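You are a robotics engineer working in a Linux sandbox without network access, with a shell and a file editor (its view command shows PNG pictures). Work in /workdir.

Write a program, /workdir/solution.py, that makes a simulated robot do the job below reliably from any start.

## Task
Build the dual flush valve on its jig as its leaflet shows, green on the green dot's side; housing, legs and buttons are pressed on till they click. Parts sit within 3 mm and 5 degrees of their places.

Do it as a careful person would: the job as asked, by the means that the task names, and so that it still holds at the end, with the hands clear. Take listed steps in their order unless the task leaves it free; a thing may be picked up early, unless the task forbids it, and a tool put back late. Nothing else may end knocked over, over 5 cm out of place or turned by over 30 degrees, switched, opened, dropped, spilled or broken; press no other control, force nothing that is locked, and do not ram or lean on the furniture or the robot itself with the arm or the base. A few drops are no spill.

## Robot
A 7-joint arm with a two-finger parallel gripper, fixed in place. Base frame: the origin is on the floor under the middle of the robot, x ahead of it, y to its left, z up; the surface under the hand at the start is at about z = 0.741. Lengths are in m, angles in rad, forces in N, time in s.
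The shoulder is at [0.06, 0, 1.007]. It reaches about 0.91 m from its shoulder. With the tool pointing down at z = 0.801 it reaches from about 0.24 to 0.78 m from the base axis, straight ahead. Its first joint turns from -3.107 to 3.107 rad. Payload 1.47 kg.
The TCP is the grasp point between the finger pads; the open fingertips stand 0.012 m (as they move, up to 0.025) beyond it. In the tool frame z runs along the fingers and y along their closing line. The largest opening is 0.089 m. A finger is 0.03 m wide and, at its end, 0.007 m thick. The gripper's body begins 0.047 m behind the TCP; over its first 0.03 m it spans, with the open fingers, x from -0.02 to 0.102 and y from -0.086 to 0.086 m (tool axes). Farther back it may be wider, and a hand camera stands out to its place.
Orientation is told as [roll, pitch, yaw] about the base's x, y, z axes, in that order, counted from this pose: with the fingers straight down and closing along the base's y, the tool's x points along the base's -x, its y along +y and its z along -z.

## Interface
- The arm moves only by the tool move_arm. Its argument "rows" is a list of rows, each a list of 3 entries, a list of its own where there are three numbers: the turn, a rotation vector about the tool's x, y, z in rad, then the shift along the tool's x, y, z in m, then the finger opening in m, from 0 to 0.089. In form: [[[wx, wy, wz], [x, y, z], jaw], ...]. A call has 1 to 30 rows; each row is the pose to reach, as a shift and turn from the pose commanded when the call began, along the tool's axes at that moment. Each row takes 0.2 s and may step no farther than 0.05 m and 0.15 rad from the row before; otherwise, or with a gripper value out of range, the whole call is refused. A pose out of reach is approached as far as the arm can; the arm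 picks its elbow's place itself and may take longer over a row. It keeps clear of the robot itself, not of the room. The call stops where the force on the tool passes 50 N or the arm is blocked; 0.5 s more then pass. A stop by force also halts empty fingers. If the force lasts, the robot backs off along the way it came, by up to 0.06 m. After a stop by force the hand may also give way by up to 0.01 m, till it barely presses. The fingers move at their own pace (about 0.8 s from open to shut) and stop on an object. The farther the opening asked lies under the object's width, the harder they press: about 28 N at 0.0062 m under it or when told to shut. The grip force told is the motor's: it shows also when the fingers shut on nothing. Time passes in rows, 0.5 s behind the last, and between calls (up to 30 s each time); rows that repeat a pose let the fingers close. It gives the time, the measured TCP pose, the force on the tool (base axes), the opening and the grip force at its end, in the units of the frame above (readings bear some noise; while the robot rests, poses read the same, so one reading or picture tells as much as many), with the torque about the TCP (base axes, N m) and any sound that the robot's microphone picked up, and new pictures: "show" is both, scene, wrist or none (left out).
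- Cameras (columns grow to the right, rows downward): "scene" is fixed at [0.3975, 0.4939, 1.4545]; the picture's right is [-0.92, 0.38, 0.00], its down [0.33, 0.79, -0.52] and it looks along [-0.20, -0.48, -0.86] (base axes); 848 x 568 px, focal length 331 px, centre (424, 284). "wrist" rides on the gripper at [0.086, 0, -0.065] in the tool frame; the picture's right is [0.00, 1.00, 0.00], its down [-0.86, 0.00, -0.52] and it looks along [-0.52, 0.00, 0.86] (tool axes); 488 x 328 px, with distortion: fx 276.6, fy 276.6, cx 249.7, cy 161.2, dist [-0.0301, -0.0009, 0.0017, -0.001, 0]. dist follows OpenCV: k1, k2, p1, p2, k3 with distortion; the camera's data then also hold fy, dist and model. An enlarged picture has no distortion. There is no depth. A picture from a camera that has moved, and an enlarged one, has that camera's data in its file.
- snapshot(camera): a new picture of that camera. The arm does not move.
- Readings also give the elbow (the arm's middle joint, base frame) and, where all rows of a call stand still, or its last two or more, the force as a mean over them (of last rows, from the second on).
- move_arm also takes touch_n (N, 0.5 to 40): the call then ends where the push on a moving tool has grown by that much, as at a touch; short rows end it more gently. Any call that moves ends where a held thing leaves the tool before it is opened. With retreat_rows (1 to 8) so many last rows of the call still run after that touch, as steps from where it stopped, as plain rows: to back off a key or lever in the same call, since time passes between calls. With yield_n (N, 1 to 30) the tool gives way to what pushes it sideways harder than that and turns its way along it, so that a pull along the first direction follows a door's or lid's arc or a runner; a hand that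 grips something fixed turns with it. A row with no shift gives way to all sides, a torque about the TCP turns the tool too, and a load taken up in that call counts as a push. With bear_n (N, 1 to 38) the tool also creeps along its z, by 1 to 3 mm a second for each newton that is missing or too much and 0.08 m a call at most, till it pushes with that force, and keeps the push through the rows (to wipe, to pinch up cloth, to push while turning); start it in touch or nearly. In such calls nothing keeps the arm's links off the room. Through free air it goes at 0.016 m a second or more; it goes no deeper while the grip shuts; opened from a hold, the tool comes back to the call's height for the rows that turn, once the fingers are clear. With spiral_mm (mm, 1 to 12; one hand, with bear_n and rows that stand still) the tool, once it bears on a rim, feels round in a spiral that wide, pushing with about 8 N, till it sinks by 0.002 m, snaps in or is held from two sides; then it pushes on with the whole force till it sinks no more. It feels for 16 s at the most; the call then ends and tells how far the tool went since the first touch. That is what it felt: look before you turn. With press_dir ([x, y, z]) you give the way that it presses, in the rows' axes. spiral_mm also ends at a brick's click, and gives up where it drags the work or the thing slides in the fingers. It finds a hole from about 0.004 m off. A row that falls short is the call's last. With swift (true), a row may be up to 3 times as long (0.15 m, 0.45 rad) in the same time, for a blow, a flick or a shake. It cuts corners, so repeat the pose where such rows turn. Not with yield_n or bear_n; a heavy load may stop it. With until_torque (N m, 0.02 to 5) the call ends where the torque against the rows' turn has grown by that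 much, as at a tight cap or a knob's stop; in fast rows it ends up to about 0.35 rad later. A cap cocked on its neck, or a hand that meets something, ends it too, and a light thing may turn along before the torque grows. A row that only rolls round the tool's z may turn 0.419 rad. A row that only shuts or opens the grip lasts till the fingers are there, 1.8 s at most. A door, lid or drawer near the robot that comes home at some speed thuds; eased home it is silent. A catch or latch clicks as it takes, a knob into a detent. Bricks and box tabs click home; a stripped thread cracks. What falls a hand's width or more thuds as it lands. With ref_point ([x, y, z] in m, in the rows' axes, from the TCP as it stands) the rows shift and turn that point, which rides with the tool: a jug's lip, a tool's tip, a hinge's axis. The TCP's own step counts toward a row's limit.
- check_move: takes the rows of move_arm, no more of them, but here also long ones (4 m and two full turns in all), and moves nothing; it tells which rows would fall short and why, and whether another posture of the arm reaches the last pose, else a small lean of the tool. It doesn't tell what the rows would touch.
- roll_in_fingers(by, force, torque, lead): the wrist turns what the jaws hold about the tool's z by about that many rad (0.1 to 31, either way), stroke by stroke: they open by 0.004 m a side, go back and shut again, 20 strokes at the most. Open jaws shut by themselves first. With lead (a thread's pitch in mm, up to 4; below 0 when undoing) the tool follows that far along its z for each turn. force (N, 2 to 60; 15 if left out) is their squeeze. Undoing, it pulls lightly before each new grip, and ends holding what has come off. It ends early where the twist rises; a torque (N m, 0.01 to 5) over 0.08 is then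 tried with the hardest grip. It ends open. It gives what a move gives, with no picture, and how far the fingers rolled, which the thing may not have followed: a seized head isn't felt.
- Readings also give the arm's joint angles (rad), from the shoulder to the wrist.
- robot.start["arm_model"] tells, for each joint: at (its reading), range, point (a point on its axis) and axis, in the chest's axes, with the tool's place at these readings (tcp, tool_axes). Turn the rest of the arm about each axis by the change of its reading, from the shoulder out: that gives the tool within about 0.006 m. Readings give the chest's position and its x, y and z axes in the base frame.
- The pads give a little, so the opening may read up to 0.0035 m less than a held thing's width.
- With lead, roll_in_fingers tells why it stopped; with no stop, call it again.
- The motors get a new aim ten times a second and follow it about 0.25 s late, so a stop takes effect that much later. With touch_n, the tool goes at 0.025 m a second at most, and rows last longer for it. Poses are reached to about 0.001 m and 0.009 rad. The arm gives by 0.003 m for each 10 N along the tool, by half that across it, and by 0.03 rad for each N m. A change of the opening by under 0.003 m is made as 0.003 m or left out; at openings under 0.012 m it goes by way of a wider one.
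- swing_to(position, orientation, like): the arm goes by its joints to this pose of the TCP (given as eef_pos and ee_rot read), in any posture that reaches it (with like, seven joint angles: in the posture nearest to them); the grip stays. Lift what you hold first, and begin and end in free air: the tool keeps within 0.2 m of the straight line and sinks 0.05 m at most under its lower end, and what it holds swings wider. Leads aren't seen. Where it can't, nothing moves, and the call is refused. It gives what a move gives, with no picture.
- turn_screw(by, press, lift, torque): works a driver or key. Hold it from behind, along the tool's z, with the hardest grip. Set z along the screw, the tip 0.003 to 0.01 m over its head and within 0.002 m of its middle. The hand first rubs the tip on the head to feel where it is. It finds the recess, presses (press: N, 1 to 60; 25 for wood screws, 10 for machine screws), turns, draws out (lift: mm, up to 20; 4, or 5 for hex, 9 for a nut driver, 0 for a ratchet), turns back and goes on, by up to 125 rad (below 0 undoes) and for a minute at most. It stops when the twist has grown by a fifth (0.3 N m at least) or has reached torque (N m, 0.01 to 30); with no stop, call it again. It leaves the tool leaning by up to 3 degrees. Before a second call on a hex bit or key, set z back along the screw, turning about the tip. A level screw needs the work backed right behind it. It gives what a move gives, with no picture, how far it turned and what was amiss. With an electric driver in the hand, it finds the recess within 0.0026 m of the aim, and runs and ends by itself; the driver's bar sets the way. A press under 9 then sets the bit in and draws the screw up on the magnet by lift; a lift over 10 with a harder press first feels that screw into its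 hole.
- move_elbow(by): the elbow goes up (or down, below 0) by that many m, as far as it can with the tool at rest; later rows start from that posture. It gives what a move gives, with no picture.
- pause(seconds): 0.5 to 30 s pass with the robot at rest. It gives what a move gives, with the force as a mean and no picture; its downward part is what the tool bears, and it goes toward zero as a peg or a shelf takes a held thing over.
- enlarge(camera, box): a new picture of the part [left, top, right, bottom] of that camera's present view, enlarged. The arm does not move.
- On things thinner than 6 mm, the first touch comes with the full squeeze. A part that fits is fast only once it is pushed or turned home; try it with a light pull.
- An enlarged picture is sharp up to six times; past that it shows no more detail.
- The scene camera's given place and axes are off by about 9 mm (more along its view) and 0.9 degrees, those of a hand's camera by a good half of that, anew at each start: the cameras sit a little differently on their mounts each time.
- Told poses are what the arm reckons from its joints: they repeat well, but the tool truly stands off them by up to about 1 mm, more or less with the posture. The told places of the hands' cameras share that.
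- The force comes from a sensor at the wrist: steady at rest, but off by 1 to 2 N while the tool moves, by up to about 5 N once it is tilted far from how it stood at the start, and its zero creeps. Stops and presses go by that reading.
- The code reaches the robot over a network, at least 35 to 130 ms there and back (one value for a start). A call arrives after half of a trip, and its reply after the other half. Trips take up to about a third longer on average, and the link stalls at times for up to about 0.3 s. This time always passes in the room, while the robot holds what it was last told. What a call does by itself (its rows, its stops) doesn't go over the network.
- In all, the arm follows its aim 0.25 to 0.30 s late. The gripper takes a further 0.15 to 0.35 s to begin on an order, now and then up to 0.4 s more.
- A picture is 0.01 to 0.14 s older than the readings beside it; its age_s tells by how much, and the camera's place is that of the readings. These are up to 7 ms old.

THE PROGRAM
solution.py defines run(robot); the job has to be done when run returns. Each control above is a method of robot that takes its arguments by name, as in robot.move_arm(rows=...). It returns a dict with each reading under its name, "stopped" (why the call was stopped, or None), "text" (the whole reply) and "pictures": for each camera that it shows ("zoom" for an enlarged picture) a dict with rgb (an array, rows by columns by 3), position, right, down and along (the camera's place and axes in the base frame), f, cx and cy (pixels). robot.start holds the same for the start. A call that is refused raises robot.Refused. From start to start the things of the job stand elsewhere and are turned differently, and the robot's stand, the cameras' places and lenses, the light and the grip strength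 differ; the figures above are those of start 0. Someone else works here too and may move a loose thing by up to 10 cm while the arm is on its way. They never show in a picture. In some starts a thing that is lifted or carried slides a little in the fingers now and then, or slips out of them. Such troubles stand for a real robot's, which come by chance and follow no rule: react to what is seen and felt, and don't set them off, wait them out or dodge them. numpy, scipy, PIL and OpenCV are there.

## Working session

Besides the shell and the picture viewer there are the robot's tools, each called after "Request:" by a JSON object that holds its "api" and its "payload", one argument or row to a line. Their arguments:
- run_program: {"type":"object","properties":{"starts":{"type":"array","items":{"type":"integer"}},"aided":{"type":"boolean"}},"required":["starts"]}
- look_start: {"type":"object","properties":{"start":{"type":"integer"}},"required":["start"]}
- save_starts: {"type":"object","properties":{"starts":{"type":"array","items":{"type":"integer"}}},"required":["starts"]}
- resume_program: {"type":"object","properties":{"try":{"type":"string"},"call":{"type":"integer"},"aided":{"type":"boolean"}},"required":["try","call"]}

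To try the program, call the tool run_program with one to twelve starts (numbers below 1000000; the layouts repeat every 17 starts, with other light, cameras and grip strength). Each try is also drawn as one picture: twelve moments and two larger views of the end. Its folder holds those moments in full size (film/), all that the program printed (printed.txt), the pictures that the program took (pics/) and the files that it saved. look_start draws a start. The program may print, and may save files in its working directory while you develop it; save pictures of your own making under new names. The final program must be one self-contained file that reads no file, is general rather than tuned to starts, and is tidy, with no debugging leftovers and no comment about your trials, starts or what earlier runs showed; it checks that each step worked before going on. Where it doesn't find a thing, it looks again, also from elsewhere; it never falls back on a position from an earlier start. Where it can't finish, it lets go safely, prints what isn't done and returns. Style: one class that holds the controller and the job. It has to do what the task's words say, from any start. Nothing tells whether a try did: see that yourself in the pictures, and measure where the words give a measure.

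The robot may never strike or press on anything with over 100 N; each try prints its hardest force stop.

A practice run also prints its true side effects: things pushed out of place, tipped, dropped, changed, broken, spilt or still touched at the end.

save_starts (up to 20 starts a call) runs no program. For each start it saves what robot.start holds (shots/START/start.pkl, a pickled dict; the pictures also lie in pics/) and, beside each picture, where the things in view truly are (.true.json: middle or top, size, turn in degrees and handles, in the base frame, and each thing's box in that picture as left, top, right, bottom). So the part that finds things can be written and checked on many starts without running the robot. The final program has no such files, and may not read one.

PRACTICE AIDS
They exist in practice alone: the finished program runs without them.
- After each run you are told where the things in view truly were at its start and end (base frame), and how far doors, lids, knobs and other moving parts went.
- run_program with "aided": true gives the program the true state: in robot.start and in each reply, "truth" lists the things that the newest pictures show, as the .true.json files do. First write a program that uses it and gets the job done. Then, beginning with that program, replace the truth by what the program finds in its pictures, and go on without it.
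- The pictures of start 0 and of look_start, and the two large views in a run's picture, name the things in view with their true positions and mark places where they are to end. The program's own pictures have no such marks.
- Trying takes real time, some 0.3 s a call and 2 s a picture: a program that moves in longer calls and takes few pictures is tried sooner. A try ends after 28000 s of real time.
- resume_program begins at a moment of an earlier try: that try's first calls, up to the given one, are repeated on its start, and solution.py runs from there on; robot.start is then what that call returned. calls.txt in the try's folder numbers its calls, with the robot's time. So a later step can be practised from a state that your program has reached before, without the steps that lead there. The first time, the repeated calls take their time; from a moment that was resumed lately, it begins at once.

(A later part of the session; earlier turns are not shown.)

```bash
cd /workdir && cat src/3_vision.py
```

```text
# ---------------------------------------------------------------- vision

def make_view(picture):
    """A distortion-free picture with the camera's told pose; `pose` takes the calibrated one."""
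    told = rigid(1000 * np.asarray(picture["position"]))
    told[:3, :3] = Rotation.from_matrix(np.c_[picture["right"], picture["down"], picture["along"]]).as_matrix()
    rgb = cv2.GaussianBlur(picture["rgb"].astype(np.float32), (0, 0), 0.7)
    image = 20 * np.sqrt(rgb + 10)
    grain = np.percentile(norm(np.diff(image, axis=1), axis=2), 40)
    return Record(rgb=rgb, image=image, grain=max(grain, 0.6), told=told, pose=told, f=picture["f"],
                  centre=np.array([picture["cx"], picture["cy"]]) - 0.5, blockers=[])


def stitch(pictures):
    """Joins enlarged pictures that were taken from one place."""
    f = pictures[0]["f"]
    lows = np.array([(-p["cx"] / p["f"], -p["cy"] / p["f"]) for p in pictures]) * f
    sizes = np.array([np.array(p["rgb"].shape[1::-1]) / p["f"] for p in pictures]) * f
    size = tuple(((lows + sizes).max(0) - lows.min(0)).astype(int))
    total = 1e-6
    for picture, low in zip(pictures, lows):
        scale, rgb = f / picture["f"], picture["rgb"]
        weight = np.outer(np.bartlett(rgb.shape[0]), np.bartlett(rgb.shape[1]))[..., None]
        placing = np.c_[scale * np.eye(2), low - lows.min(0) + (scale - 1) / 2]
        total = total + cv2.warpAffine(np.dstack([rgb * weight, weight]), placing, size)
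    cx, cy = -lows.min(0)
    return {**pictures[0], "rgb": total[..., :3] / total[..., 3:], "cx": cx, "cy": cy}


def project(view, points):
    local = carry(inv(view.pose), points)
    return local[..., :2] / np.maximum(local[..., 2:], 1) * view.f + view.centre


def in_picture(view, points):
    pixels = project(view, points)
    return ((pixels > 3) & (pixels < np.array(view.rgb.shape[1::-1]) - 4)).all(-1)


def sample(image, pixels):
    return cv2.remap(image, pixels.astype(np.float32), None, cv2.INTER_CUBIC, borderMode=cv2.BORDER_REPLICATE)


def edge_points(form, eye=None, pitch=1.5):
    """Points and tangents of a shape's edges; given an eye, also of its flanks' outline."""
    points, tangents, lines = [], [], list(form.lines)
    for x, y, z, radius in form.rings:
        ring = circle(x, y, z, radius, max(24, int(2 * np.pi * radius / pitch)))
        points.append(ring)
        tangents.append(np.cross((0, 0, 1), ring - (x, y, z)) / radius)
    counts = [max(3, int(norm(np.subtract(*line)) / pitch)) for line in lines]
    for x, y, radius, low, high in form.posts if eye is not None and form.flank else ():
        away = np.hypot(eye[0] - x, eye[1] - y)
        if high - low > 10 and away > radius + 10:
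            for sign in (-1, 1):
                angle = np.arctan2(eye[1] - y, eye[0] - x) + sign * np.arccos(radius / away)
                at = (x + radius * np.cos(angle), y + radius * np.sin(angle))
                lines.append(((*at, low), (*at, high)))
                counts.append(int(min(high - low, form.flank + radius) / pitch))
    for (start, end), count in zip(np.array(lines, float), counts):
        points.append(np.linspace(start, end, count + 2)[1:-1])
        tangents.append(np.tile(unit(end - start), (count, 1)))
    return np.vstack(points), np.vstack(tangents)


def hidden(form, pose, points, eye, margin):
    """Which points lie behind or in a shape's body, grown by margin, as seen from the eye (or one eye each)."""
    points, eye = carry(inv(pose), points), carry(inv(pose), eye)
    rays = eye - points + 1e-9
    result = np.zeros(len(points), bool)
    for low, high in form.boxes:
        cuts = np.sort([(np.subtract(low, margin) - points) / rays, (np.add(high, margin) - points) / rays], axis=0)
        result |= np.maximum(cuts[0].max(1), 0) < np.minimum(cuts[1].min(1), 1)
    for x, y, radius, low, high in form.posts:
        offsets, flat = points[:, :2] - (x, y), (rays[:, :2] ** 2).sum(1)
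        middle = -(offsets * rays[:, :2]).sum(1) / flat
        half = np.sqrt(np.maximum(middle ** 2 - ((offsets ** 2).sum(1) - (radius + margin) ** 2) / flat, 0))
        cuts = np.sort((np.array([[low - margin], [high + margin]]) - points[:, 2]) / rays[:, 2], axis=0)
        result |= np.maximum(np.maximum(cuts[0], middle - half), 0) < np.minimum(np.minimum(cuts[1], middle + half), 1)
    return result


def in_sight(view, points, others=()):
    seen = in_picture(view, points)
    for form, pose in [*view.blockers, *others]:
        seen &= ~hidden(form, pose, points, view.pose[:3, 3], 1.0)
    return seen


def edge_profiles(view, form, pose, reach, others=()):
    """The picture's contrast across each visible edge point, out to reach on either side."""
    eye = view.pose[:3, 3]
    points, tangents = edge_points(form, carry(inv(pose), eye))
    points, tangents = carry(pose, points), tangents @ pose[:3, :3].T
    facing = ~hidden(form, pose, points, eye, -0.3)
    seen = facing & in_sight(view, points, others)
    if seen.sum() < 8:
        return None
    points, tangents = points[seen], tangents[seen]
    normals = unit(np.cross(tangents, points - eye))
    pixel = np.median((points - eye) @ view.pose[:3, 2]) / view.f
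    count = int(2 * reach / pixel) + 6
    offsets = np.arange(-count, count + 1) * pixel / 2
    across = points[:, None] + offsets[:, None] * normals[:, None]
    strips = sum(sample(view.image, project(view, across + step * pixel * tangents[:, None])) for step in (-1, 0, 1))
    contrast = norm(strips[:, 2:] - strips[:, :-2], axis=2) / (3 * view.grain)
    return Record(points=points, normals=normals, offsets=offsets[1:-1], contrast=contrast, pixel=pixel,
                  share=seen.sum() / facing.sum())


def nearest_edges(profiles, window):
    """For each edge point: the offset of the likeliest edge in the picture, and the trust in it."""
    before, peak, after = profiles.contrast[:, :-2], profiles.contrast[:, 1:-1], profiles.contrast[:, 2:]
    offsets = profiles.offsets[1:-1] + profiles.pixel / 4 * np.clip(
        (after - before) / np.maximum(2 * peak - before - after, 1e-6), -1, 1)
    window = max(window, 0.8 * profiles.pixel)
    trust = ((peak >= before) & (peak > after)) * peak ** 2 / (peak ** 2 + 12) * np.exp(-(offsets / window) ** 2 / 2)
    best = np.arange(len(trust)), trust.argmax(1)
    return offsets[best], trust[best]


def leverage(profiles, frame):
    """How far each edge point moves across its edge for each shift and turn of the frame."""
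    points, normals = carry(inv(frame), profiles.points), profiles.normals @ frame[:3, :3]
    return np.c_[normals, np.cross(points, normals)]


def nudged(pose, frame, change):
    return frame @ rigid(change[:3], change[3:]) @ inv(frame) @ pose


def coarse_change(view, form, pose, frame, spans, others):
    """The change of pose within +-spans at which the edges meet the most contrast."""
    first = edge_profiles(view, form, pose, 0, others)
    if first is None:
        return np.zeros(6)
    levers = leverage(first, frame)
    profiles = edge_profiles(view, form, pose, (np.abs(levers) @ spans).max(), others)
    counts = np.minimum(np.abs(levers).max(0) * spans / max(0.35, 0.7 * first.pixel), 14).astype(int)
    changes = np.array(list(product(*(np.arange(-n, n + 1) / max(n, 1) * s for n, s in zip(counts, spans)))))
    strength = ndimage.gaussian_filter1d(profiles.contrast / (profiles.contrast + 8), 0.4 / first.pixel, axis=1)
    scores = np.zeros(len(changes))
    for lever, row in zip(levers, strength):
        scores += row[np.rint(changes @ lever * 2 / first.pixel).astype(int) + len(row) // 2]
    return changes[np.argmax(scores * (1 - 0.03 * ((changes / (spans + 1e-9)) ** 2).sum(1)))]


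def fit(views, form, pose, spans, spreads, frame=None, others=(), windows=(0.8, 0.6, 0.4, 0.3, 0.3)):
    """Fits a shape to pictures.

    The search covers +-spans and is then refined, held to the first guess by the spreads; both are
    shifts and turns of the frame. Gives the pose, the share of the visible edges that the pictures
    bear out (support), the share of the edges that is visible, and the count of their points.
    """
    frame = pose if frame is None else frame
    total = coarse_change(views[0], form, pose, frame, np.array(spans, float), others)
    prior = np.diag(1 / np.maximum(spreads, 1e-5) ** 2)
    found = trusts = []
    for window in windows:
        moved, moved_frame = nudged(pose, frame, total), nudged(frame, frame, total)
        found = [p for p in (edge_profiles(view, form, moved, 2 * window, others) for view in views) if p]
        if not found:
            return Record(pose=pose, support=0.0, share=0.0, count=0)
        normal, right, trusts = prior.copy(), -prior @ total, []
        for profiles in found:
            offsets, trust = nearest_edges(profiles, window)
            levers = leverage(profiles, moved_frame)
            weighted = levers.T * trust / (0.2 + profiles.pixel) ** 2
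            normal += weighted @ levers
            right += weighted @ offsets
            trusts.append(trust)
        total = total + np.linalg.solve(normal, right)
    trust = np.concatenate(trusts)
    return Record(pose=nudged(pose, frame, total), support=trust.mean(), share=max(p.share for p in found),
                  count=len(trust))


def spot_colours(view, points, others=()):
    points = points[in_sight(view, points, others)]
    return sample(view.rgb, project(view, points)[None])[0] + 4 if len(points) else None


def has_colour(rgb, colour, white):
    red, green, blue = np.moveaxis(np.log(np.maximum(rgb, 1) / white), -1, 0)
    return np.all([(low <= tint) & (tint <= high)
                   for tint, (low, high) in zip((red - green, blue - green), COLOURS[colour])], axis=0)


def colours_agree(view, form, pose, white, others=()):
    """Whether a shape's spots have their colours; with no white given, its own white spots set the balance."""
    if white is None:
        white = np.median(sample(view.rgb, project(view, carry(pose, form.spots["white"]))[None])[0] + 4, axis=0)
    seen = {colour: spot_colours(view, carry(pose, points), others) for colour, points in form.spots.items()}
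    return all(rgb is None or has_colour(rgb, colour, white).mean() >= 0.5 for colour, rgb in seen.items())


def edge_field(image, faint):
    """An image's edges as complex numbers with twice the gradient's angle, and a size that levels off at 1."""
    field = ((np.gradient(image, axis=1) + 1j * np.gradient(image, axis=0)) ** 2).sum(2)
    return field / (np.abs(field) + faint ** 2)


def proposals(view, form, foot, yaws, count, cell=1.25):
    """Likely upright poses of a shape at a given height: its level edges are correlated with the picture."""
    rows, columns = view.rgb.shape[:2]
    corners = np.c_[(np.array(list(product((0, columns), (0, rows)))) - view.centre) / view.f, np.ones(4)]
    rays, eye = corners @ view.pose[:3, :3].T, view.pose[:3, 3]
    ground = upright((*eye[:2], foot), np.arctan2(view.pose[1, 0], view.pose[0, 0]))
    seen = np.clip(carry(inv(ground), eye + rays * (foot - eye[2]) / np.minimum(rays[:, 2:], -0.1)), -480, 480)
    axes = [low + cell * np.arange(fft.next_fast_len(int((high - low) / cell) + 2))
            for low, high in zip(seen.min(0)[:2], seen.max(0)[:2])]
    x, y = np.meshgrid(*axes)
    points, tangents = edge_points(form, pitch=cell)
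    points, tangents = points[points[:, 2] > 2], tangents[points[:, 2] > 2]
    levels, spectra = np.round(points[:, 2] / 4), {}
    for level in np.unique(levels):
        plane = carry(ground, np.dstack([x, y, np.full(x.shape, points[levels == level, 2].mean())]))
        field = edge_field(sample(view.image, project(view, plane)), 7 * view.grain)
        spectra[level] = fft.fft2(field * in_picture(view, plane))
    best, best_yaw = np.zeros(x.shape), np.zeros(x.shape)
    for yaw in yaws:
        cells = np.rint(carry(upright((0, 0, 0), yaw), points) / cell).astype(int)
        slants = -((tangents[:, 0] + 1j * tangents[:, 1]) * np.exp(1j * yaw)) ** 2 / len(points)
        spectrum = 0
        for level, picture in spectra.items():
            template, at = np.zeros(x.shape, np.complex64), levels == level
            np.add.at(template, (cells[at, 1] % x.shape[0], cells[at, 0] % x.shape[1]), slants[at])
            spectrum = spectrum + picture * np.conj(fft.fft2(template))
        score = fft.ifft2(spectrum).real
        best_yaw[score > best] = yaw
        best = np.maximum(best, score)
    peaks = np.flatnonzero((best == ndimage.maximum_filter(best, 13)) & (best > 0.18))
    peaks = peaks[np.argsort(-best.flat[peaks])[:count]]
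    return [ground @ upright((x.flat[i], y.flat[i], 0), best_yaw.flat[i]) for i in peaks]


def detect(view, form, table, white, height_span=0):
    """The fits of an upright thing that a picture bears out in outline and colour, best first."""
    length = max((abs(start[0]) for start, _ in form.lines), default=0)
    turn = 4 / length if length else 0
    yaws, halves = (np.arange(0, np.pi, turn), (0, np.pi)) if length else ([0], [0])
    spans = np.array([3, 3, height_span, 0, 0, turn])
    fits = [fit([view], form, pose @ upright((0, 0, 0), half), spans, 3 * spans)
            for pose in proposals(view, form, table, yaws, 8) for half in halves]
    fits = [f for f in fits if f.support > 0.45 and f.share > 0.6 and colours_agree(view, form, f.pose, white)]
    return sorted(fits, key=lambda f: -f.support)


def silhouette(view, form, pose):
    """The pixels that a shape's body covers."""
    mask = np.zeros(view.rgb.shape[:2], np.uint8)
    solids = [box_corners([box]) for box in form.boxes]
    solids += [np.r_[circle(x, y, low, radius, 16), circle(x, y, high, radius, 16)]
               for x, y, radius, low, high in form.posts]
    for corners in solids:
        if lowest(inv(view.pose) @ pose, corners) > 5:
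            cv2.fillConvexPoly(mask, cv2.convexHull(project(view, carry(pose, corners)).astype(np.int32)), 1)
    return mask > 0


def clues(view, name, white, places):
    """Maps of a picture for finding a fallen part: its colours, and the edges that nothing known accounts for."""
    pixel, form = (view.pose[2, 3] - places["bench"][2, 3]) / view.f, SHAPES[name]
    colours = np.float32([has_colour(view.rgb + 4, colour, white) for colour in (form.tint, *dots_of(form))])
    colours[:, silhouette(view, BEFORE_BENCH, places["bench"])] = 0
    unexplained = np.ones_like(colours[0])
    for other, pose in places.items():
        covered = ndimage.maximum_filter(silhouette(view, SHAPES[other], pose), int(3 / pixel))
        colours[:, covered] *= {"jig": 0.6, "block": 1, "bench": 0, "leaflet": 0}.get(other, 0.3)
        edges = edge_profiles(view, from_all_sides(SHAPES[other]), pose, 0) if SHAPES[other].spots else None
        for centre in project(view, edges.points) if edges else ():
            cv2.circle(unexplained, np.rint(centre).astype(int), int(1.8 / pixel), 0.2, -1)
    free = ndimage.minimum_filter(~silhouette(view, *view.blockers[0]), 9, mode="constant")
    beside = ndimage.maximum_filter(colours.max(0) * free, int(3 / pixel))
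    edges = edge_field(view.image, 4 * view.grain) * unexplained * beside * free
    return Record(view=view, edges=edges, colours=colours, free=free, pixel=pixel)


def dots_of(form):
    return [colour for colour in ("green", "blue") if colour in form.spots and colour != form.tint]


def spread(weights, count):
    """Indices that are spread evenly by their weights."""
    return np.searchsorted(np.cumsum(weights), (np.arange(count) + 0.5) / count * np.sum(weights))


def outlooks(name, random, count=200):
    """What a part shows to eyes all round it.

    For each eye: 48 points along its edges, a step on from each, 20 points that face the eye, and its dots.
    A mirror-bright part stands out from its surroundings only where it faces the eye.
    """
    heights, angles = 1 - (np.arange(count) + 0.5) * 2 / count, 2.39996 * np.arange(count)
    ways = np.c_[np.sqrt(1 - heights[:, None] ** 2) * np.c_[np.cos(angles), np.sin(angles)], heights]
    form, outline, hull = from_all_sides(SHAPES[name]), from_all_sides(SHAPES[name]), HULLS[name]
    mirror_post = form.posts and not SHAPES[name].flank
    outline.posts = np.reshape(form.posts, (-1, 5)) * (1, 1, 0.72 if mirror_post else 1, 1, 1)
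    facets, shown = hull.points[hull.simplices], []
    areas = norm(np.cross(facets[:, 1] - facets[:, 0], facets[:, 2] - facets[:, 0]), axis=1)
    dots = [form.spots[colour].mean(0) for colour in dots_of(form)]
    for way in ways:
        eye = carry(PARTS[name].middle, 400 * way)
        points, tangents = edge_points(outline, None if mirror_post and abs(way[2]) > 0.8 else eye, 0.6)
        seen = ~hidden(form, np.eye(4), points, eye, -0.3) | (tangents[:, 2] > 0.9) & bool(mirror_post)
        if form.boxes and not SHAPES[name].flank:
            face = hull.equations[np.argmax(hull.equations[:, :3] @ way)]
            seen = seen * (0.1 + (points @ face[:3] + face[3] > -1))
        picks = spread(norm(np.cross(tangents, way), axis=1) * seen, 48)
        facing = facets[spread(areas * np.maximum(hull.equations[:, :3] @ way, 0) ** 6, 20)]
        body = np.einsum("nk,nkj->nj", random.dirichlet((1, 1, 1), 20), facing)
        shown.append(np.vstack([points[picks], points[picks] + tangents[picks], body, *dots]).T)
    return Record(ways=np.float32(ways), points=np.float32(shown))


def likeness(clue_maps, sights, poses, blur):
    """For many poses of a part at once, how well the pictures' blurred clues match its edges and its colours."""
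    total, seen = np.zeros((2, len(poses)))
    for maps in clue_maps:
        sigma, view = blur / maps.pixel, maps.view
        edges = sigma * ndimage.gaussian_filter(maps.edges, sigma, truncate=2.5)
        edges, tint = edges / (np.abs(edges) + 0.7), ndimage.gaussian_filter(maps.colours[0], sigma / 2)
        dots = [ndimage.maximum_filter(colour, int(sigma) + 1) for colour in maps.colours[1:]]
        for batch in np.array_split(np.arange(len(poses)), len(poses) // 2000 + 1):
            local = np.float32(inv(view.pose) @ poses[batch])
            eyes = unit(-np.einsum("nij,ni->nj", local[:, :3, :3], local[:, :3, 3]))
            points = local[:, :3, :3] @ sights.points[(eyes @ sights.ways.T).argmax(1)] + local[:, :3, 3:]
            pixels = (points[:, 0] + 1j * points[:, 1]) * (view.f / points[:, 2]) + complex(*view.centre + 0.5)
            cells = np.ravel_multi_index((pixels.imag.astype(int), pixels.real.astype(int)), tint.shape, mode="clip")
            slants, free = (pixels[:, 48:96] - pixels[:, :48]) ** 2, maps.free.take(cells)
            match = -(edges.take(cells[:, :48]) * slants.conj()).real / (np.abs(slants) + 1e-6)
            tinted = np.maximum(tint.take(cells[:, 96:116]), ~free[:, 96:116]).mean(1)
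            total[batch] += (match * free[:, :48]).mean(1) * np.minimum(0.4 + tinted, 1)
            seen[batch] += free[:, :48].mean(1)
            for index, dot in enumerate(dots, 116):
                total[batch] += 0.12 * (dot.take(cells[:, index]) - 0.5) * free[:, index] * (eyes[:, 2] > 0.12)
    return total / (seen + 0.5)


def hovering(name, poses, table):
    """How far a part in these poses is above the nearest level that it can rest on: bench, block, jig or valve."""
    feet = (np.float32(poses[:, 2, :3]) @ np.float32(HULLS[name].points.T)).min(1) + poses[:, 2, 3] - table
    gaps = feet[:, None] - (0, 23, 30, 40, 105, 161, 174, PARTS[name].slot[2, 3] if PARTS[name].peg else 0)
    gaps[poses[:, 2, 2] ** 2 < 0.9, -1] = np.inf
    return gaps[np.arange(len(gaps)), np.abs(gaps).argmin(1)]


def restfulness(name, poses, table):
    return 1 - np.minimum(hovering(name, poses, table) ** 2 / 60, 0.25)


def laid_flat(name, pose, table):
    """The nearest pose in which a part rests on one of its sides."""
    middle, planes = PARTS[name].middle, HULLS[name].equations
    side = planes[np.argmax(planes[:, :3] @ pose[2, :3] / (planes @ middle[:, 3])), :3]
    axis = np.cross(side, -pose[2, :3])
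    pose = pose @ middle @ rigid(turn=unit(axis) * np.arctan2(norm(axis), -side @ pose[2, :3])) @ inv(middle)
    return raised(pose, -hovering(name, pose[None], table)[0])


def scatter(name, clue_maps, supports, random, count=80000):
    """Poses of a part as it might lie or lean on the supporting points, most of them where clues are dense."""
    spec, promise = PARTS[name], np.full(len(supports), 1e-9)
    for maps in clue_maps:
        density = ndimage.uniform_filter(np.abs(maps.edges) ** 3, int((spec.width + 8) / maps.pixel), mode="constant")
        pixels = project(maps.view, supports + (0, 0, min(spec.width, spec.top) / 2))
        promise = np.maximum(promise, ndimage.map_coordinates(density, pixels.T[::-1], order=0))
    rests = np.array([stance.pose[:3, :3] for stance in stances(spec)])
    leans = random.normal(0, 0.4, (count, 3)) * (random.random((count, 1)) < 0.4)
    middles = np.tile(np.eye(4), (count, 1, 1))
    middles[:, :3, :3] = (Rotation.from_rotvec(np.outer(random.uniform(-np.pi, np.pi, count), (0, 0, 1)))
                          * Rotation.from_rotvec(leans)).as_matrix() @ random.choice(rests, count)
    middles[:, :3, 3] = supports[spread(promise, count)] + random.normal(0, 1, (count, 3))
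    middles[:, 2, 3] -= (np.float32(middles[:, 2, :3]) @ np.float32(HULLS[name].points - spec.middle[:3, 3]).T).min(1)
    return middles @ inv(spec.middle)


def sift(name, poses, judge, random):
    """Breeds a crowd of guesses at a part's pose down to the best few for each side that it may lie on."""
    spec, size = PARTS[name], radius_of(name)
    for blur, count in ((3, 160), (3, 100), (2.5, 60), (2, 40), (1.5, 25), (1.2, 16), (1, 10), (0.8, 2)):
        middles = poses @ spec.middle
        marks = np.c_[middles[:, :3, 3], 15 * middles[:, :3, 2], 15 * middles[:, :3, 0] * (not spec.round)]
        sides, kept = np.abs(middles[:, 2, :3]).argmax(1), ([], [], [])
        for index in np.argsort(-judge(poses, blur)):
            kin = kept[sides[index]]
            if len(kin) < count and norm(marks[kin] - marks[index], axis=1).min(initial=99) > 7:
                kin.append(index)
        best, middles = poses[sum(kept, [])], np.repeat(middles[sum(kept, [])], 2000 // count, axis=0)
        steps = random.normal(0, blur, (len(middles), 6)) * random.random((len(middles), 1))
        steps[::2000 // count] = 0
        middles[:, :3, 3] += steps[:, :3] * (1.3, 1.3, 2)
        turns = Rotation.from_rotvec(steps[:, 3:] * (2.5, 2.5, 1.3) / size)
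        middles[:, :3, :3] = turns.as_matrix() @ middles[:, :3, :3]
        poses = middles @ inv(spec.middle)
    return best


def fit_freely(name, views, pose, others, spans=(0, 0, 0, 0, 0, 0)):
    """Fits a part that may lie or lean in any way."""
    spec, form = PARTS[name], from_all_sides(SHAPES[name])
    level = upright((pose @ spec.middle)[:3, 3])
    pose = fit(views, form, pose, spans, (3, 3, 1, 0.05, 0.05, 0.2), level, others, (1.5, 1)).pose
    return fit(views, form, pose, np.zeros(6), (3, 3, 3, 0.2, 0.2, 0.2 * (not spec.round)), pose @ spec.middle, others,
               (0.8, 0.5, 0.3))


def find_fallen(name, views, supports, places, white):
    """The best fit of a part that lies in any way near the supporting points."""
    spec, table, random = PARTS[name], places["bench"][2, 3], np.random.default_rng(0)
    clue_maps, sights = [clues(view, name, white, places) for view in views], outlooks(name, random)
    others = [(SHAPES[other], pose) for other, pose in places.items() if SHAPES[other].spots]

    def judge(poses, blur):
        room = np.min([distances(form, carry(inv(at), poses[:, :3] @ spec.middle[:, 3])) for form, at in others], 0)
        return (likeness(clue_maps, sights, poses, blur) * restfulness(name, poses, table)
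                - 0.3 * (room < 0.35 * min(spec.width, spec.top)))

    def best_of(fits):
        for found, score in zip(fits, judge(np.array([found.pose for found in fits]), 0.8)):
            outline = found.support * np.sqrt(found.share) * restfulness(name, found.pose[None], table)[0]
            found.merit = 1.5 * score + outline + 0.05 * found.pose[2, 2] * (not spec.round)
        _D.all = fits  #D
        return max(fits, key=lambda found: found.merit)

    guesses = sift(name, scatter(name, clue_maps, supports, random), judge, random)
    best = best_of([fit_freely(name, views, guess, others) for guess in guesses] + [
        fit_freely(name, views, laid_flat(name, guess, table), others, (6, 6, 0, 0, 0, 0.12)) for guess in guesses])
    return best_of([fit_freely(name, views, best.pose @ spec.middle @ rigid(turn=half) @ inv(spec.middle), others)
                    for half in np.pi * np.eye(4, 3, -1)])


def find_leaflet(views, jig):
    """The pose behind the jig at which the leaflet's outline parts bright paper from its surroundings."""
    points, tangents = edge_points(SHAPES["leaflet"], pitch=15)
    inward = np.cross(unit(np.cross(tangents[0], tangents[len(tangents) // 2])), tangents)
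    places = np.array(list(product(range(-330, 60, 4), range(165, 260, 3), [0])))
    best = Record(pose=None, support=0.0)
    for yaw in np.arange(-0.2, 0.21, 0.02):
        steps, counts = 0, 0
        for view in views:
            inner, outer = (carry(jig, carry(upright((0, 0, 0), yaw), points + side * inward) + places[:, None])
                            for side in (4, -4))
            bright, dim = (np.maximum(sample(view.rgb, project(view, at)).min(2), 1) for at in (inner, outer))
            seen = in_picture(view, outer)
            steps, counts = steps + (np.clip(2 * np.log(bright / dim), -1, 1) * seen).sum(1), counts + seen.sum(1)
        scores = steps / (counts + 20)
        if scores.max() > best.support:
            best = Record(pose=jig @ upright(places[scores.argmax()], yaw), support=scores.max())
    return best


def solve_mount(jig, jig_views, finger_views):
    """One step towards the camera's true place on the hand, and the jig's pose, from pictures of both."""
    normal = np.diag(1 / np.array([8, 8, 8, 0.015, 0.015, 0.015, 50, 50, 50, 0.001, 0.001, 1]) ** 2)
    right, supports = np.zeros(12), []
    for view, form, pose in [(v, SHAPES["jig"], jig) for v in jig_views] + [
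            (v, finger_edges(v.opening), v.tool) for v in finger_views]:
        seen = fit([view], form, pose, (6, 6, 6, 0, 0, 0), (20, 20, 20, 0.03, 0.03, 0.03))
        supports.append(seen.support)
        if seen.support > 0.5:
            profiles = edge_profiles(view, form, seen.pose, 1)
            offsets, trust = nearest_edges(profiles, 0.3)
            offsets += ((profiles.points - carry(pose @ inv(seen.pose), profiles.points)) * profiles.normals).sum(1)
            levers = np.c_[-leverage(profiles, view.pose), leverage(profiles, jig) * (pose is jig)]
            weighted = levers.T * trust / (0.2 + profiles.pixel) ** 2 * (0.2 if pose is jig else 1)
            normal += weighted @ levers
            right += weighted @ offsets
    step = np.linalg.solve(normal, right)
    return rigid(step[:3], step[3:6]), jig @ rigid(step[6:9], step[9:]), supports
```

```bash
cd /workdir && sed -n 1,420p src/4_job.py
```

```text
# ---------------------------------------------------------------- the job

ARM_SPAN = 638
LOOK_DOWN = 0.544
HOPS = [(0, 0), (0, 0), (1.5, 0), (-1.5, 0), (0, 1.3), (0, -1.3), (3, 0), (-3, 0),
        (1.8, 1.3), (-1.8, -1.3), (1.8, -1.3), (-1.8, 1.3), (4.5, 0), (-4.5, 0)]
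SURVEY_SPOTS = [(-210, -60), (230, -90), (200, 110), (0, -130), (-330, 20), (380, 20), (0, 40), (-150, -190)]


class Setback(Exception):
    """A step did not work out."""


def crampedness(gap):
    """A cost for leaving little room."""
    return 1.2 * max(12 - gap, 0) + 2.5 * max(5 - gap, 0) if gap > 1 else np.inf


class ValveBuilder:
    def __init__(self, robot):
        self.robot = robot
        self.clicked = False
        start = robot.start
        self.read(start)
        self.jaw = self.opening
        self.shoulder = 1000 * (np.array(start["chest position"]) + start["arm_model"]["point"][0])
        self.lens = start["pictures"]["wrist"]
        self.camera = inv(self.tool) @ make_view(self.lens).told
        self.mount_error = np.eye(4)
        self.white = self.table = None
        self.places = {}
        self.mounted = set()
        self.fallen = set()
        self.tried_grips = []
        self.false_leads = []
        self.held = None

    # ------------------------------------------------------------ moving

    def read(self, reply):
        self.tool = tool_pose(1000 * np.array(reply["eef_pos"]), 0)
        self.tool[:3, :3] = Rotation.from_euler("xyz", reply["ee_rot"]).as_matrix() @ self.tool[:3, :3]
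        self.opening = 1000 * reply["grip_width"]
        self.force = np.array(reply["wrist_force"])
        self.joints = reply["joint angles"]
        self.listen(reply)

    def listen(self, reply):
        self.clicked |= any(sound in str(reply.get("heard")) for sound in ("snap", "click"))
        return reply

    def follow(self, poses, **options):
        """Runs through poses, one a row, counted from where the tool is. Tells whether it got through."""
        origin = self.tool
        size = 30 if "touch_n" in options else 22
        for first in range(0, len(poses), size):
            batch = poses[first:first + size]
            steps = [twist(inv(origin) @ pose) for pose in batch]
            reply = self.robot.move_arm(
                rows=[[step[3:].tolist(), (step[:3] / 1000).tolist(), self.jaw / 1000] for step in steps], **options)
            self.read(reply)
            self.check_hold(reply["stopped"])
            if reply["stopped"]:
                return False
            origin = batch[-1]
        return True

    def azimuth(self, pose):
        return np.arctan2(*(pose[:2, 3] - self.shoulder[:2])[::-1])

    def wrist_turn(self, tool):
        """About how far the last joint is turned from its middle."""
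        turn = wrap(lean_and_yaw(tool)[1] - self.azimuth(tool) - np.pi)
        return wrap(turn + self.joints[6]) - self.joints[6] if tool is self.tool else turn

    def line(self, start, goal, step=35):
        """Poses along a straight line, turning the way that the last joint allows."""
        (lean, yaw), (end_lean, _) = lean_and_yaw(start), lean_and_yaw(goal)
        turn = self.wrist_turn(goal) - self.wrist_turn(start) + self.azimuth(goal) - self.azimuth(start)
        shift = goal[:3, 3] - start[:3, 3]
        count = int(max(norm(shift) / step, (abs(turn) + norm(end_lean - lean)) / 0.13)) + 1
        return [rigid(start[:3, 3] + share * shift, lean + share * (end_lean - lean))
                @ tool_pose((0, 0, 0), yaw + share * turn) for share in np.arange(1, count + 1) / count]

    def move(self, goal, step=35, **options):
        return self.follow(self.line(self.tool, goal, step) + [goal], **options)

    def settle(self, goal, point=(0, 0, 0)):
        """Moves, and corrects the tool's place till a point that rides with it lies where the goal puts it."""
        self.move(goal, 8)
        for _ in range(2):
            error = carry(goal, point) - carry(self.tool, point)
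            if norm(error[:2]) > 0.6:
                self.move(rigid(0.7 * error) @ self.tool)

    def set_jaw(self, opening):
        self.jaw = float(np.clip(opening, 0, 89))
        self.follow([self.tool] * 3)

    def raise_elbow(self):
        """Brings the elbow back up when it has drifted to one side."""
        if 0.4 < abs(self.joints[2]) < 1.5:
            q, t, was = np.array(self.joints), _D.t, self.tool  #D
            self.read(self.robot.move_elbow(by=0.2))
            LOG("   elbow", q, np.array(self.joints), _D.t - t, apart(was, self.tool))  #D

    def unwind(self):
        """Swings the arm out of a twisted posture; the hand has to be high in free air."""
        if abs(self.joints[2]) >= 1.5:
            q, t, was = np.array(self.joints), _D.t, self.tool  #D
            turn = Rotation.from_matrix((self.tool @ inv(tool_pose((0, 0, 0), 0)))[:3, :3])
            self.read(self.robot.swing_to(
                position=(self.tool[:3, 3] / 1000).tolist(), orientation=turn.as_euler("xyz").tolist(),
                like=[float(self.azimuth(self.tool)), 0, 0, 1.6, 0, 1, self.joints[6]]))
            LOG("NOTE swing", q.round(1), np.round(self.joints, 1), _D.t - t, apart(was, self.tool))  #D

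    # ------------------------------------------------------------ planning

    def wrist(self, tool):
        flange = carry(tool, (0, 0, -247))
        outward = flange - self.shoulder
        return flange - 76 * unit(outward - tool[:3, 2] * (outward @ tool[:3, 2]))

    def forearm(self, wrist):
        """The way from the wrist to the elbow, which the arm keeps up."""
        span = self.shoulder - wrist
        upward = unit(np.cross(span, np.cross((0, 0, 1), span)))
        return 0.56 * span + upward * np.sqrt(max(650 ** 2 - span @ span, 0)) / 2

    def overreach(self, tool):
        return norm(self.wrist(tool) - self.shoulder) - ARM_SPAN

    def strain(self, tool):
        """A cost for how near a pose brings the wrist to its limits; it is infinite out of reach."""
        wrist, turn = self.wrist(tool), abs(self.wrist_turn(tool))
        span = self.shoulder - wrist
        bend = np.cross(unit(self.forearm(wrist)), tool[:3, 2]) @ unit(np.cross((0, 0, 1), span))
        if norm(span) > ARM_SPAN or norm(span[:2]) < 130 or bend < 0.25 or turn > 2.9:
            return np.inf
        return 20 * (max(turn - 2.4, 0) + max(0.45 - bend, 0))

    def drawn_in(self, tool, by=0):
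        """A pose moved towards the robot by that much, and further till the arm reaches it."""
        inward = unit((self.shoulder - tool[:3, 3]) * (1, 1, 0))
        while self.overreach(rigid(by * inward) @ tool) > 0 and by < 400:
            by += 5
        return rigid(by * inward) @ tool

    def things(self, *but):
        return [(SHAPES[name], pose) for name, pose in self.places.items() if name not in but]

    def obstacles(self, *but):
        return np.vstack([np.zeros((0, 3))] + [carry(pose, SURFACES[name])
                                               for name, pose in self.places.items() if name not in but])

    def clearance(self, tool, opening, points, held=None):
        """The least gap that the hand, what it holds and the forearm keep from the points and the bench top."""
        local = carry(inv(tool), points)
        local = local[(np.abs(local[:, :2]) < 150).all(1) & (local[:, 2] < 160)]
        wrist = self.wrist(tool)
        gaps = [distance(hand_shape(opening), local), distance(CAMERA_SHAPE, local),
                min(lowest(tool, HAND_CORNERS) - 4, wrist[2] - 60) - self.table]
        if held:
            gaps += [distance(SHAPES[held.name], carry(inv(held.pose), local)),
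                     lowest(tool @ held.pose, SURFACES[held.name]) - self.table]
        hinge = 100 * unit(np.cross(self.shoulder - wrist, tool[:3, 2]))
        for start, axis in ((wrist, self.forearm(wrist)), (wrist - hinge / 2, hinge)):
            along = np.clip((points - start) @ axis / (axis @ axis), 0, 1)
            gaps.append(norm(points - start - along[:, None] * axis, axis=1).min(initial=200) - 52)
        return min(gaps)

    def route(self, start, goal):
        """The corners of the lowest way between two poses that keeps clear of everything known."""
        points, opening = self.obstacles(), max(self.jaw, self.opening)
        ends = [(pose[:3, 3], self.clearance(pose, opening, points, self.held)) for pose in (start, goal)]
        best = Record(spare=-np.inf)
        for rise, back, back_at_goal in sorted(product(range(0, 281, 20), (0, 110), (0, 110)), key=sum):
            height = max(start[2, 3], goal[2, 3]) + rise
            corners = [start, self.drawn_in(raised(start, height - start[2, 3]), back),
                       self.drawn_in(raised(goal, height - goal[2, 3]), back_at_goal), goal]
            spare = np.inf
            for pose in (pose for leg in zip(corners, corners[1:]) for pose in self.line(*leg, step=15)):
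                wanted = min(18, *(0.8 * gap + 0.1 * norm(pose[:2, 3] - place[:2]) for place, gap in ends))
                spare = min(spare, (self.clearance(pose, opening, points, self.held) - wanted) / max(wanted, 2))
                if spare <= best.spare or spare < -0.7:
                    break
            if spare > best.spare:
                best = Record(corners=corners, spare=spare)
            if spare >= 0:
                break
        LOG("   route", rise, back, back_at_goal, round(best.spare, 2), [round(g) for _, g in ends])  #D
        if best.spare < -0.7:
            raise Setback("there is no clear way for the hand")
        return best.corners[1:]

    def travel(self, *goals):
        if not self.held:
            self.raise_elbow()
        corners, poses = [self.tool], []
        for goal in goals:
            corners += self.route(corners[-1], goal)
        for start, end in zip(corners, corners[1:]):
            if not np.allclose(start, end):
                poses += self.line(start, end, 25 if self.held else 35) + [end]
        if not self.follow(poses):
            raise Setback("the arm was stopped on its way")
        if apart(self.tool, goals[-1]) > 3:
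            self.move(goals[-1])
        if apart(self.tool, goals[-1]) > 8:
            raise Setback("the arm fell short of its goal")

    def grip_at(self, name, pose, stance, side, pitch, hold):
        """The tool pose that has the pads as near a part's middle as the fingertips allow.

        They stay clear of what the part lies on now, and by hold above its foot once it is in the stance,
        where the hand has the given pitch. Gives None if the pads would then miss the part.
        """
        spec, upended = PARTS[name], pose @ inv(stance.pose)
        tip, tips = fingertip(stance.width), tip_corners(stance.width)
        tool = tool_pose((stance.pose @ spec.middle)[:3, 3], side, pitch) @ rigid((0, 0, 15 - tip))
        foot = lowest(stance.pose, SURFACES[name])
        tool = raised(tool, max(foot + hold - lowest(tool, tips), 0))
        if lowest(tool, HAND_CORNERS) < foot + 8:
            return None
        tool = upended @ tool
        tool = raised(tool, max(max(lowest(pose, SURFACES[name]), self.table) + 0.7 - lowest(tool, tips), 0))
        x, _, z = carry(inv(tool) @ pose, np.linspace((0, 0, 1), (0, 0, spec.top - 1), 100)).T
        return tool if np.minimum(tip - z, 15 - np.abs(x)).max() > 1.2 else None

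    def plan_grip(self, name):
        """How a part is best gripped, so that it can be set upright, or nearer to upright.

        Far, cramped or fallen parts call for a leaning hand. An oblong part may be gripped askew: it then
        turns into line as the fingers close.
        """
        spec, pose = PARTS[name], self.places[name]
        standing = tilt_of(pose) < 0.1
        ends = [pose, turned_over(spec, pose)] if spec.reversible and not standing else [pose]
        spins = np.arange(-12, 12) if spec.round else np.arange(-3, 4) if standing else np.zeros(1)
        holds = [spec.hold] if standing else spec.hold - np.array([15, 27, 39]) if spec.peg else [1.5]
        options = []
        for end, spin, stance in product(ends, spins * np.pi / 12, stances(spec)):
            skew = 0 if spec.round else spin
            turned = end @ upright((0, 0, 0), spin + np.arctan2(end[2, 1], end[2, 0]) * (spec.round and not standing))
            for side, pitch in product((0, np.pi), np.arange(-9, 10) * 0.112):
                tool = turned @ inv(stance.pose) @ tool_pose((0, 0, 0), side, pitch)
                leans = np.array([np.pi - tilt_of(tool), abs(pitch)])
                if leans[0] < 1.05 and not (standing and stance.short):
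                    cost = (8 * (leans + leans ** 2).sum() - 2.5 * pitch + 12 * abs(skew) + 30 * abs(tool[2, 1])
                            + abs(abs(self.wrist_turn(tool)) - np.pi / 2) + 45 * stance.short)
                    options += [(cost + (14 - play) / 4 + (holds[0] - hold) / 6, turned, skew, stance, side, pitch, hold, play)
                                for hold, play in product(holds, (14, 6))]
        points, others = self.obstacles(name), self.things(name)
        body = carry(pose, SURFACES[name])
        points = points[points[:, 2] > body[:, 2].min() + 1]
        best = Record(cost=np.inf)
        for cost, turned, skew, stance, side, pitch, hold, play in sorted(options, key=lambda option: option[0]):
            if cost > best.cost:
                break
            tool = self.grip_at(name, turned, stance, side, pitch, hold)
            opening = (stance.width + 32 * abs(np.sin(skew))) / np.cos(skew) + play
            if tool is None or opening > 89 or cost + self.strain(tool) >= best.cost:
                continue
            lift = 26 if spec.peg and standing else 8
            gap = min(self.clearance(raised(tool, up), opening, points) for up in (0, lift))
            if abs(skew) > 0.1:
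                gap = min(gap, distance(spec.form, carry(inv(turned), points)))
            if cost + crampedness(gap) >= best.cost or self.overreach(raised(tool, lift)) > 0:
                continue
            eye = (tool @ self.camera)[:3, 3]
            cost += sum(12 * (apart(tool, tried) < 40) for tried in self.tried_grips)
            cost += 15 * np.any([hidden(*thing, body[::5], eye, -1) for thing in others], 0).mean()
            rise = body[:, 2].max() + 14 - lowest(tool, tip_corners(stance.width))
            for way_out in (0, 0, rise), rise * tool[:3, 2] / tool[2, 2]:
                above = rigid(way_out) @ tool
                room = min(gap, *(self.clearance(at, opening, points) for at in self.line(tool, above, 12)))
                total = cost + crampedness(room) + max(self.strain(tool), self.strain(above))
                if total < best.cost - 0.5:
                    best = Record(cost=total, tool=tool, above=above, lift=lift, opening=opening, turned=turned,
                                  stance=stance)
                    best.info = (pitch, self.wrist_turn(tool), room, skew, play, norm(way_out[:2]), stance.short, np.pi - tilt_of(tool))  #D
        LOG("  grip plan", np.array([best.cost, *getattr(best, "info", ())]))  #D
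        return best if best.cost < np.inf else None

    def plan_shove(self, name):
        """The ends of a stroke with shut fingers that pushes a hemmed-in part into the open."""
        spec, pose, others = PARTS[name], self.places[name], self.things(name)
        body, points = carry(pose, SURFACES[name]), self.obstacles(name)
        foot = max(body[:, 2].min(), self.table)
        points, core = points[points[:, 2] > foot + 1], SURFACES[name][::3] - spec.middle[:3, 3]
        core = carry(pose @ spec.middle, core * (1 - 2 / np.abs(core).max(0)))
        axis = pose[:3, 2 if spec.round or abs(pose[2, 0]) > 0.7 else 0]
        best = Record(cost=np.inf)
        for heading in np.arange(16) * np.pi / 8:
            lane, ends = upright((*middle_of(name, pose)[:2], foot), np.arctan2(axis[1], axis[0]) + heading), []
            for far in range(10, 141, 10):
                shift = rigid(far * lane[:3, 0])
                if carry(inv(self.places["bench"]) @ shift, core)[:, 1].min() < -235 or any(
                        distance(form, carry(inv(at) @ shift, core)) == 0 for form, at in others):
                    break
                room = distance(spec.form, carry(inv(shift @ pose), points))
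                ends.append((far / 8 - 3 * min(room, 25) + 20 * spec.round * abs(np.sin(heading)), far))
            for quarters, aside in product(range(4), (0, -0.85, 0.85)) if len(ends) > 1 else ():
                (cost, far), (thick, wide) = min(ends[1:]), (8, 16) if quarters % 2 else (16, 8)
                rear = carry(inv(lane), body)[:, 0].min() - thick
                start, end = (lane @ tool_pose((x, aside * wide, fingertip(0) + 1.5), quarters * np.pi / 2)
                              for x in (rear - 4, rear + far))
                cost += self.strain(raised(start, 40)) + self.strain(start) + self.strain(end) + 8 * abs(aside) - wide / 2
                cost += sum(25 * (apart(start, tried) < 40) for tried in self.tried_grips)
                if cost < best.cost:
                    cost += crampedness(min(self.clearance(at, 0, points) for at in [start, *self.line(start, end, 12)]))
                if cost < best.cost:
                    best = Record(cost=cost, start=start, end=end)
        if best.cost == np.inf:
            raise Setback(f"the hand cannot get at the {name}")
        LOG("NOTE shove", best.cost, (best.end - best.start)[:3, 3])  #D
        return best.start, best.end

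    def plan_rest(self):
        """A free place for the held part in its stance, where the hand can come back from the other side."""
        held, points = self.held, self.obstacles()
        stance = held.stance.pose
        stance = rigid((*-middle_of(held.name, stance)[:2], -lowest(stance, SURFACES[held.name]))) @ stance
        spots = []
        for x, y in product(range(-330, 331, 30), range(-180, 91, 30)):
            spot = carry(self.places["bench"], (x, y, 0))
            room = norm((points - spot)[:, :2], axis=1).min() - radius_of(held.name)
            if room > 5:
                spots.append(Record(place=spot, cost=norm((spot - self.tool[:3, 3])[:2]) / 20 + max(70 - room, 0) / 2))
        best = Record(cost=np.inf)
        for spot, yaw in product(sorted(spots, key=lambda spot: spot.cost), np.arange(12) * np.pi / 6):
            if spot.cost > best.cost:
                break
            rest = upright(spot.place, yaw) @ stance
            tool, opposite = rest @ inv(held.pose), upright(spot.place, yaw + np.pi) @ stance @ inv(held.pose)
            comeback = tool_pose(tool[:3, 3], yaw_of(opposite), 0.7 * (held.stance.short > 0))
            cost = spot.cost + self.strain(tool) + self.strain(comeback)
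            cost += abs(self.wrist_turn(tool) - self.wrist_turn(self.tool))
            if cost < best.cost:
                cost += sum(crampedness(self.clearance(raised(at, 4), self.opening + 14, points) - 4)
                            for at in (tool, comeback))
            if cost < best.cost:
                best = Record(cost=cost, rest=rest)
        if best.cost == np.inf:
            raise Setback(f"there is no room to set the {held.name} down")
        LOG("  rest plan", best.cost, carry(inv(self.places["jig"]), best.rest[:3, 3]))  #D
        return best.rest

    def plan_seat(self, name):
        """The held part's pose on the jig, turned so that the hand has the most room."""
        spec, jig, points = PARTS[name], self.places["jig"], self.obstacles()
        if not spec.round:
            return spec.seat
        options = []
        for yaw in np.arange(16) * np.pi / 8:
            seat = spec.seat @ upright((0, 0, 0), yaw - yaw_of(inv(self.held.pose)))
            tools = [raised(jig @ seat @ inv(self.held.pose), up) for up in (self.let_go_height() + 6, spec.stroke + 30)]
            strain = max(map(self.strain, tools))
            if strain < np.inf:
                gap = min(self.clearance(tool, spec.width + 8, points) for tool in tools)
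                cost = (strain + 3 * max(5 - gap, 0) + 4 * abs(np.sin(yaw)) + 0.1 * np.cos(yaw) * spec.seat[0, 3]
                        + 0.3 * abs(self.wrist_turn(tools[0]) - self.wrist_turn(self.tool)))
                options.append(Record(cost=cost, seat=seat))
                options[-1].info = (yaw, gap)  #D
        if not options:
            raise Setback(f"the arm cannot bring the {name} over its seat")
        best = min(options, key=lambda option: option.cost)
        LOG("  seat plan", np.array([best.cost, *best.info]))  #D
        return best.seat

    def let_go_height(self):
        """How far above its seat the held part has to be let go, as the fingers cannot follow it further."""
        spec = PARTS[self.held.name]
        tips = lowest(inv(self.held.pose), [(x, 0, fingertip(self.opening)) for x in (-15, 15)])
        return spec.stroke + 3 - tips if spec.peg and tips < spec.stroke else spec.drop

    # ------------------------------------------------------------ looking

    def enlarged(self, box):
        reply = self.robot.enlarge(camera="wrist", box=[int(round(edge)) for edge in box])
        return self.listen(reply)["pictures"]["zoom"]

    def view_of(self, picture):
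        view = make_view(picture)
        view.pose, view.tool, view.opening = view.told @ self.mount_error, self.tool, self.opening
        view.blockers = [(hand_shape(self.opening), self.tool)]
        return view

    def look(self, points=None, margin=12):
        """A picture enlarged round the points, or else the whole picture."""
        size = np.array(self.lens["rgb"].shape[1::-1])
        low, high = np.zeros(2), size
        if points is not None:
            pixels = project(Record(pose=self.tool @ self.camera @ self.mount_error, f=self.lens["f"],
                                    centre=(self.lens["cx"], self.lens["cy"])), points)
            low, high = np.clip(pixels.min(0) - margin, 0, size), np.clip(pixels.max(0) + margin, 0, size)
            extent = np.minimum(max(*(high - low), size[0] / 6), size)
            low = np.clip((low + high - extent) / 2, 0, size - extent)
            high = low + extent
        return self.view_of(self.enlarged([*low, *high]))

    def look_at(self, name, pose, margin=12):
        return self.look(carry(pose, SURFACES[name]), margin)

    def overview(self):
        """The whole picture at twice its resolution."""
        size = np.tile(self.lens["rgb"].shape[1::-1], 2)
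        return self.view_of(stitch([self.enlarged(size * (x, y, x + 0.512, y + 0.512))
                                    for x, y in product((0, 0.488), repeat=2)]))

    def hover(self, place, height):
        """Brings the camera over a place, looking straight down between the open fingers."""
        over = upright((*place[:2], self.table + height))
        tool = tool_pose((0, 0, 0), self.azimuth(over) + np.pi, LOOK_DOWN)
        tool = self.drawn_in(rigid(over[:3, 3] - (tool @ self.camera)[:3, 3]) @ tool)
        points = self.obstacles()
        while self.clearance(tool, 89, points) < 25:
            tool = self.drawn_in(raised(tool, 20))
        while norm((self.wrist(tool) - self.shoulder)[:2]) < 160:
```

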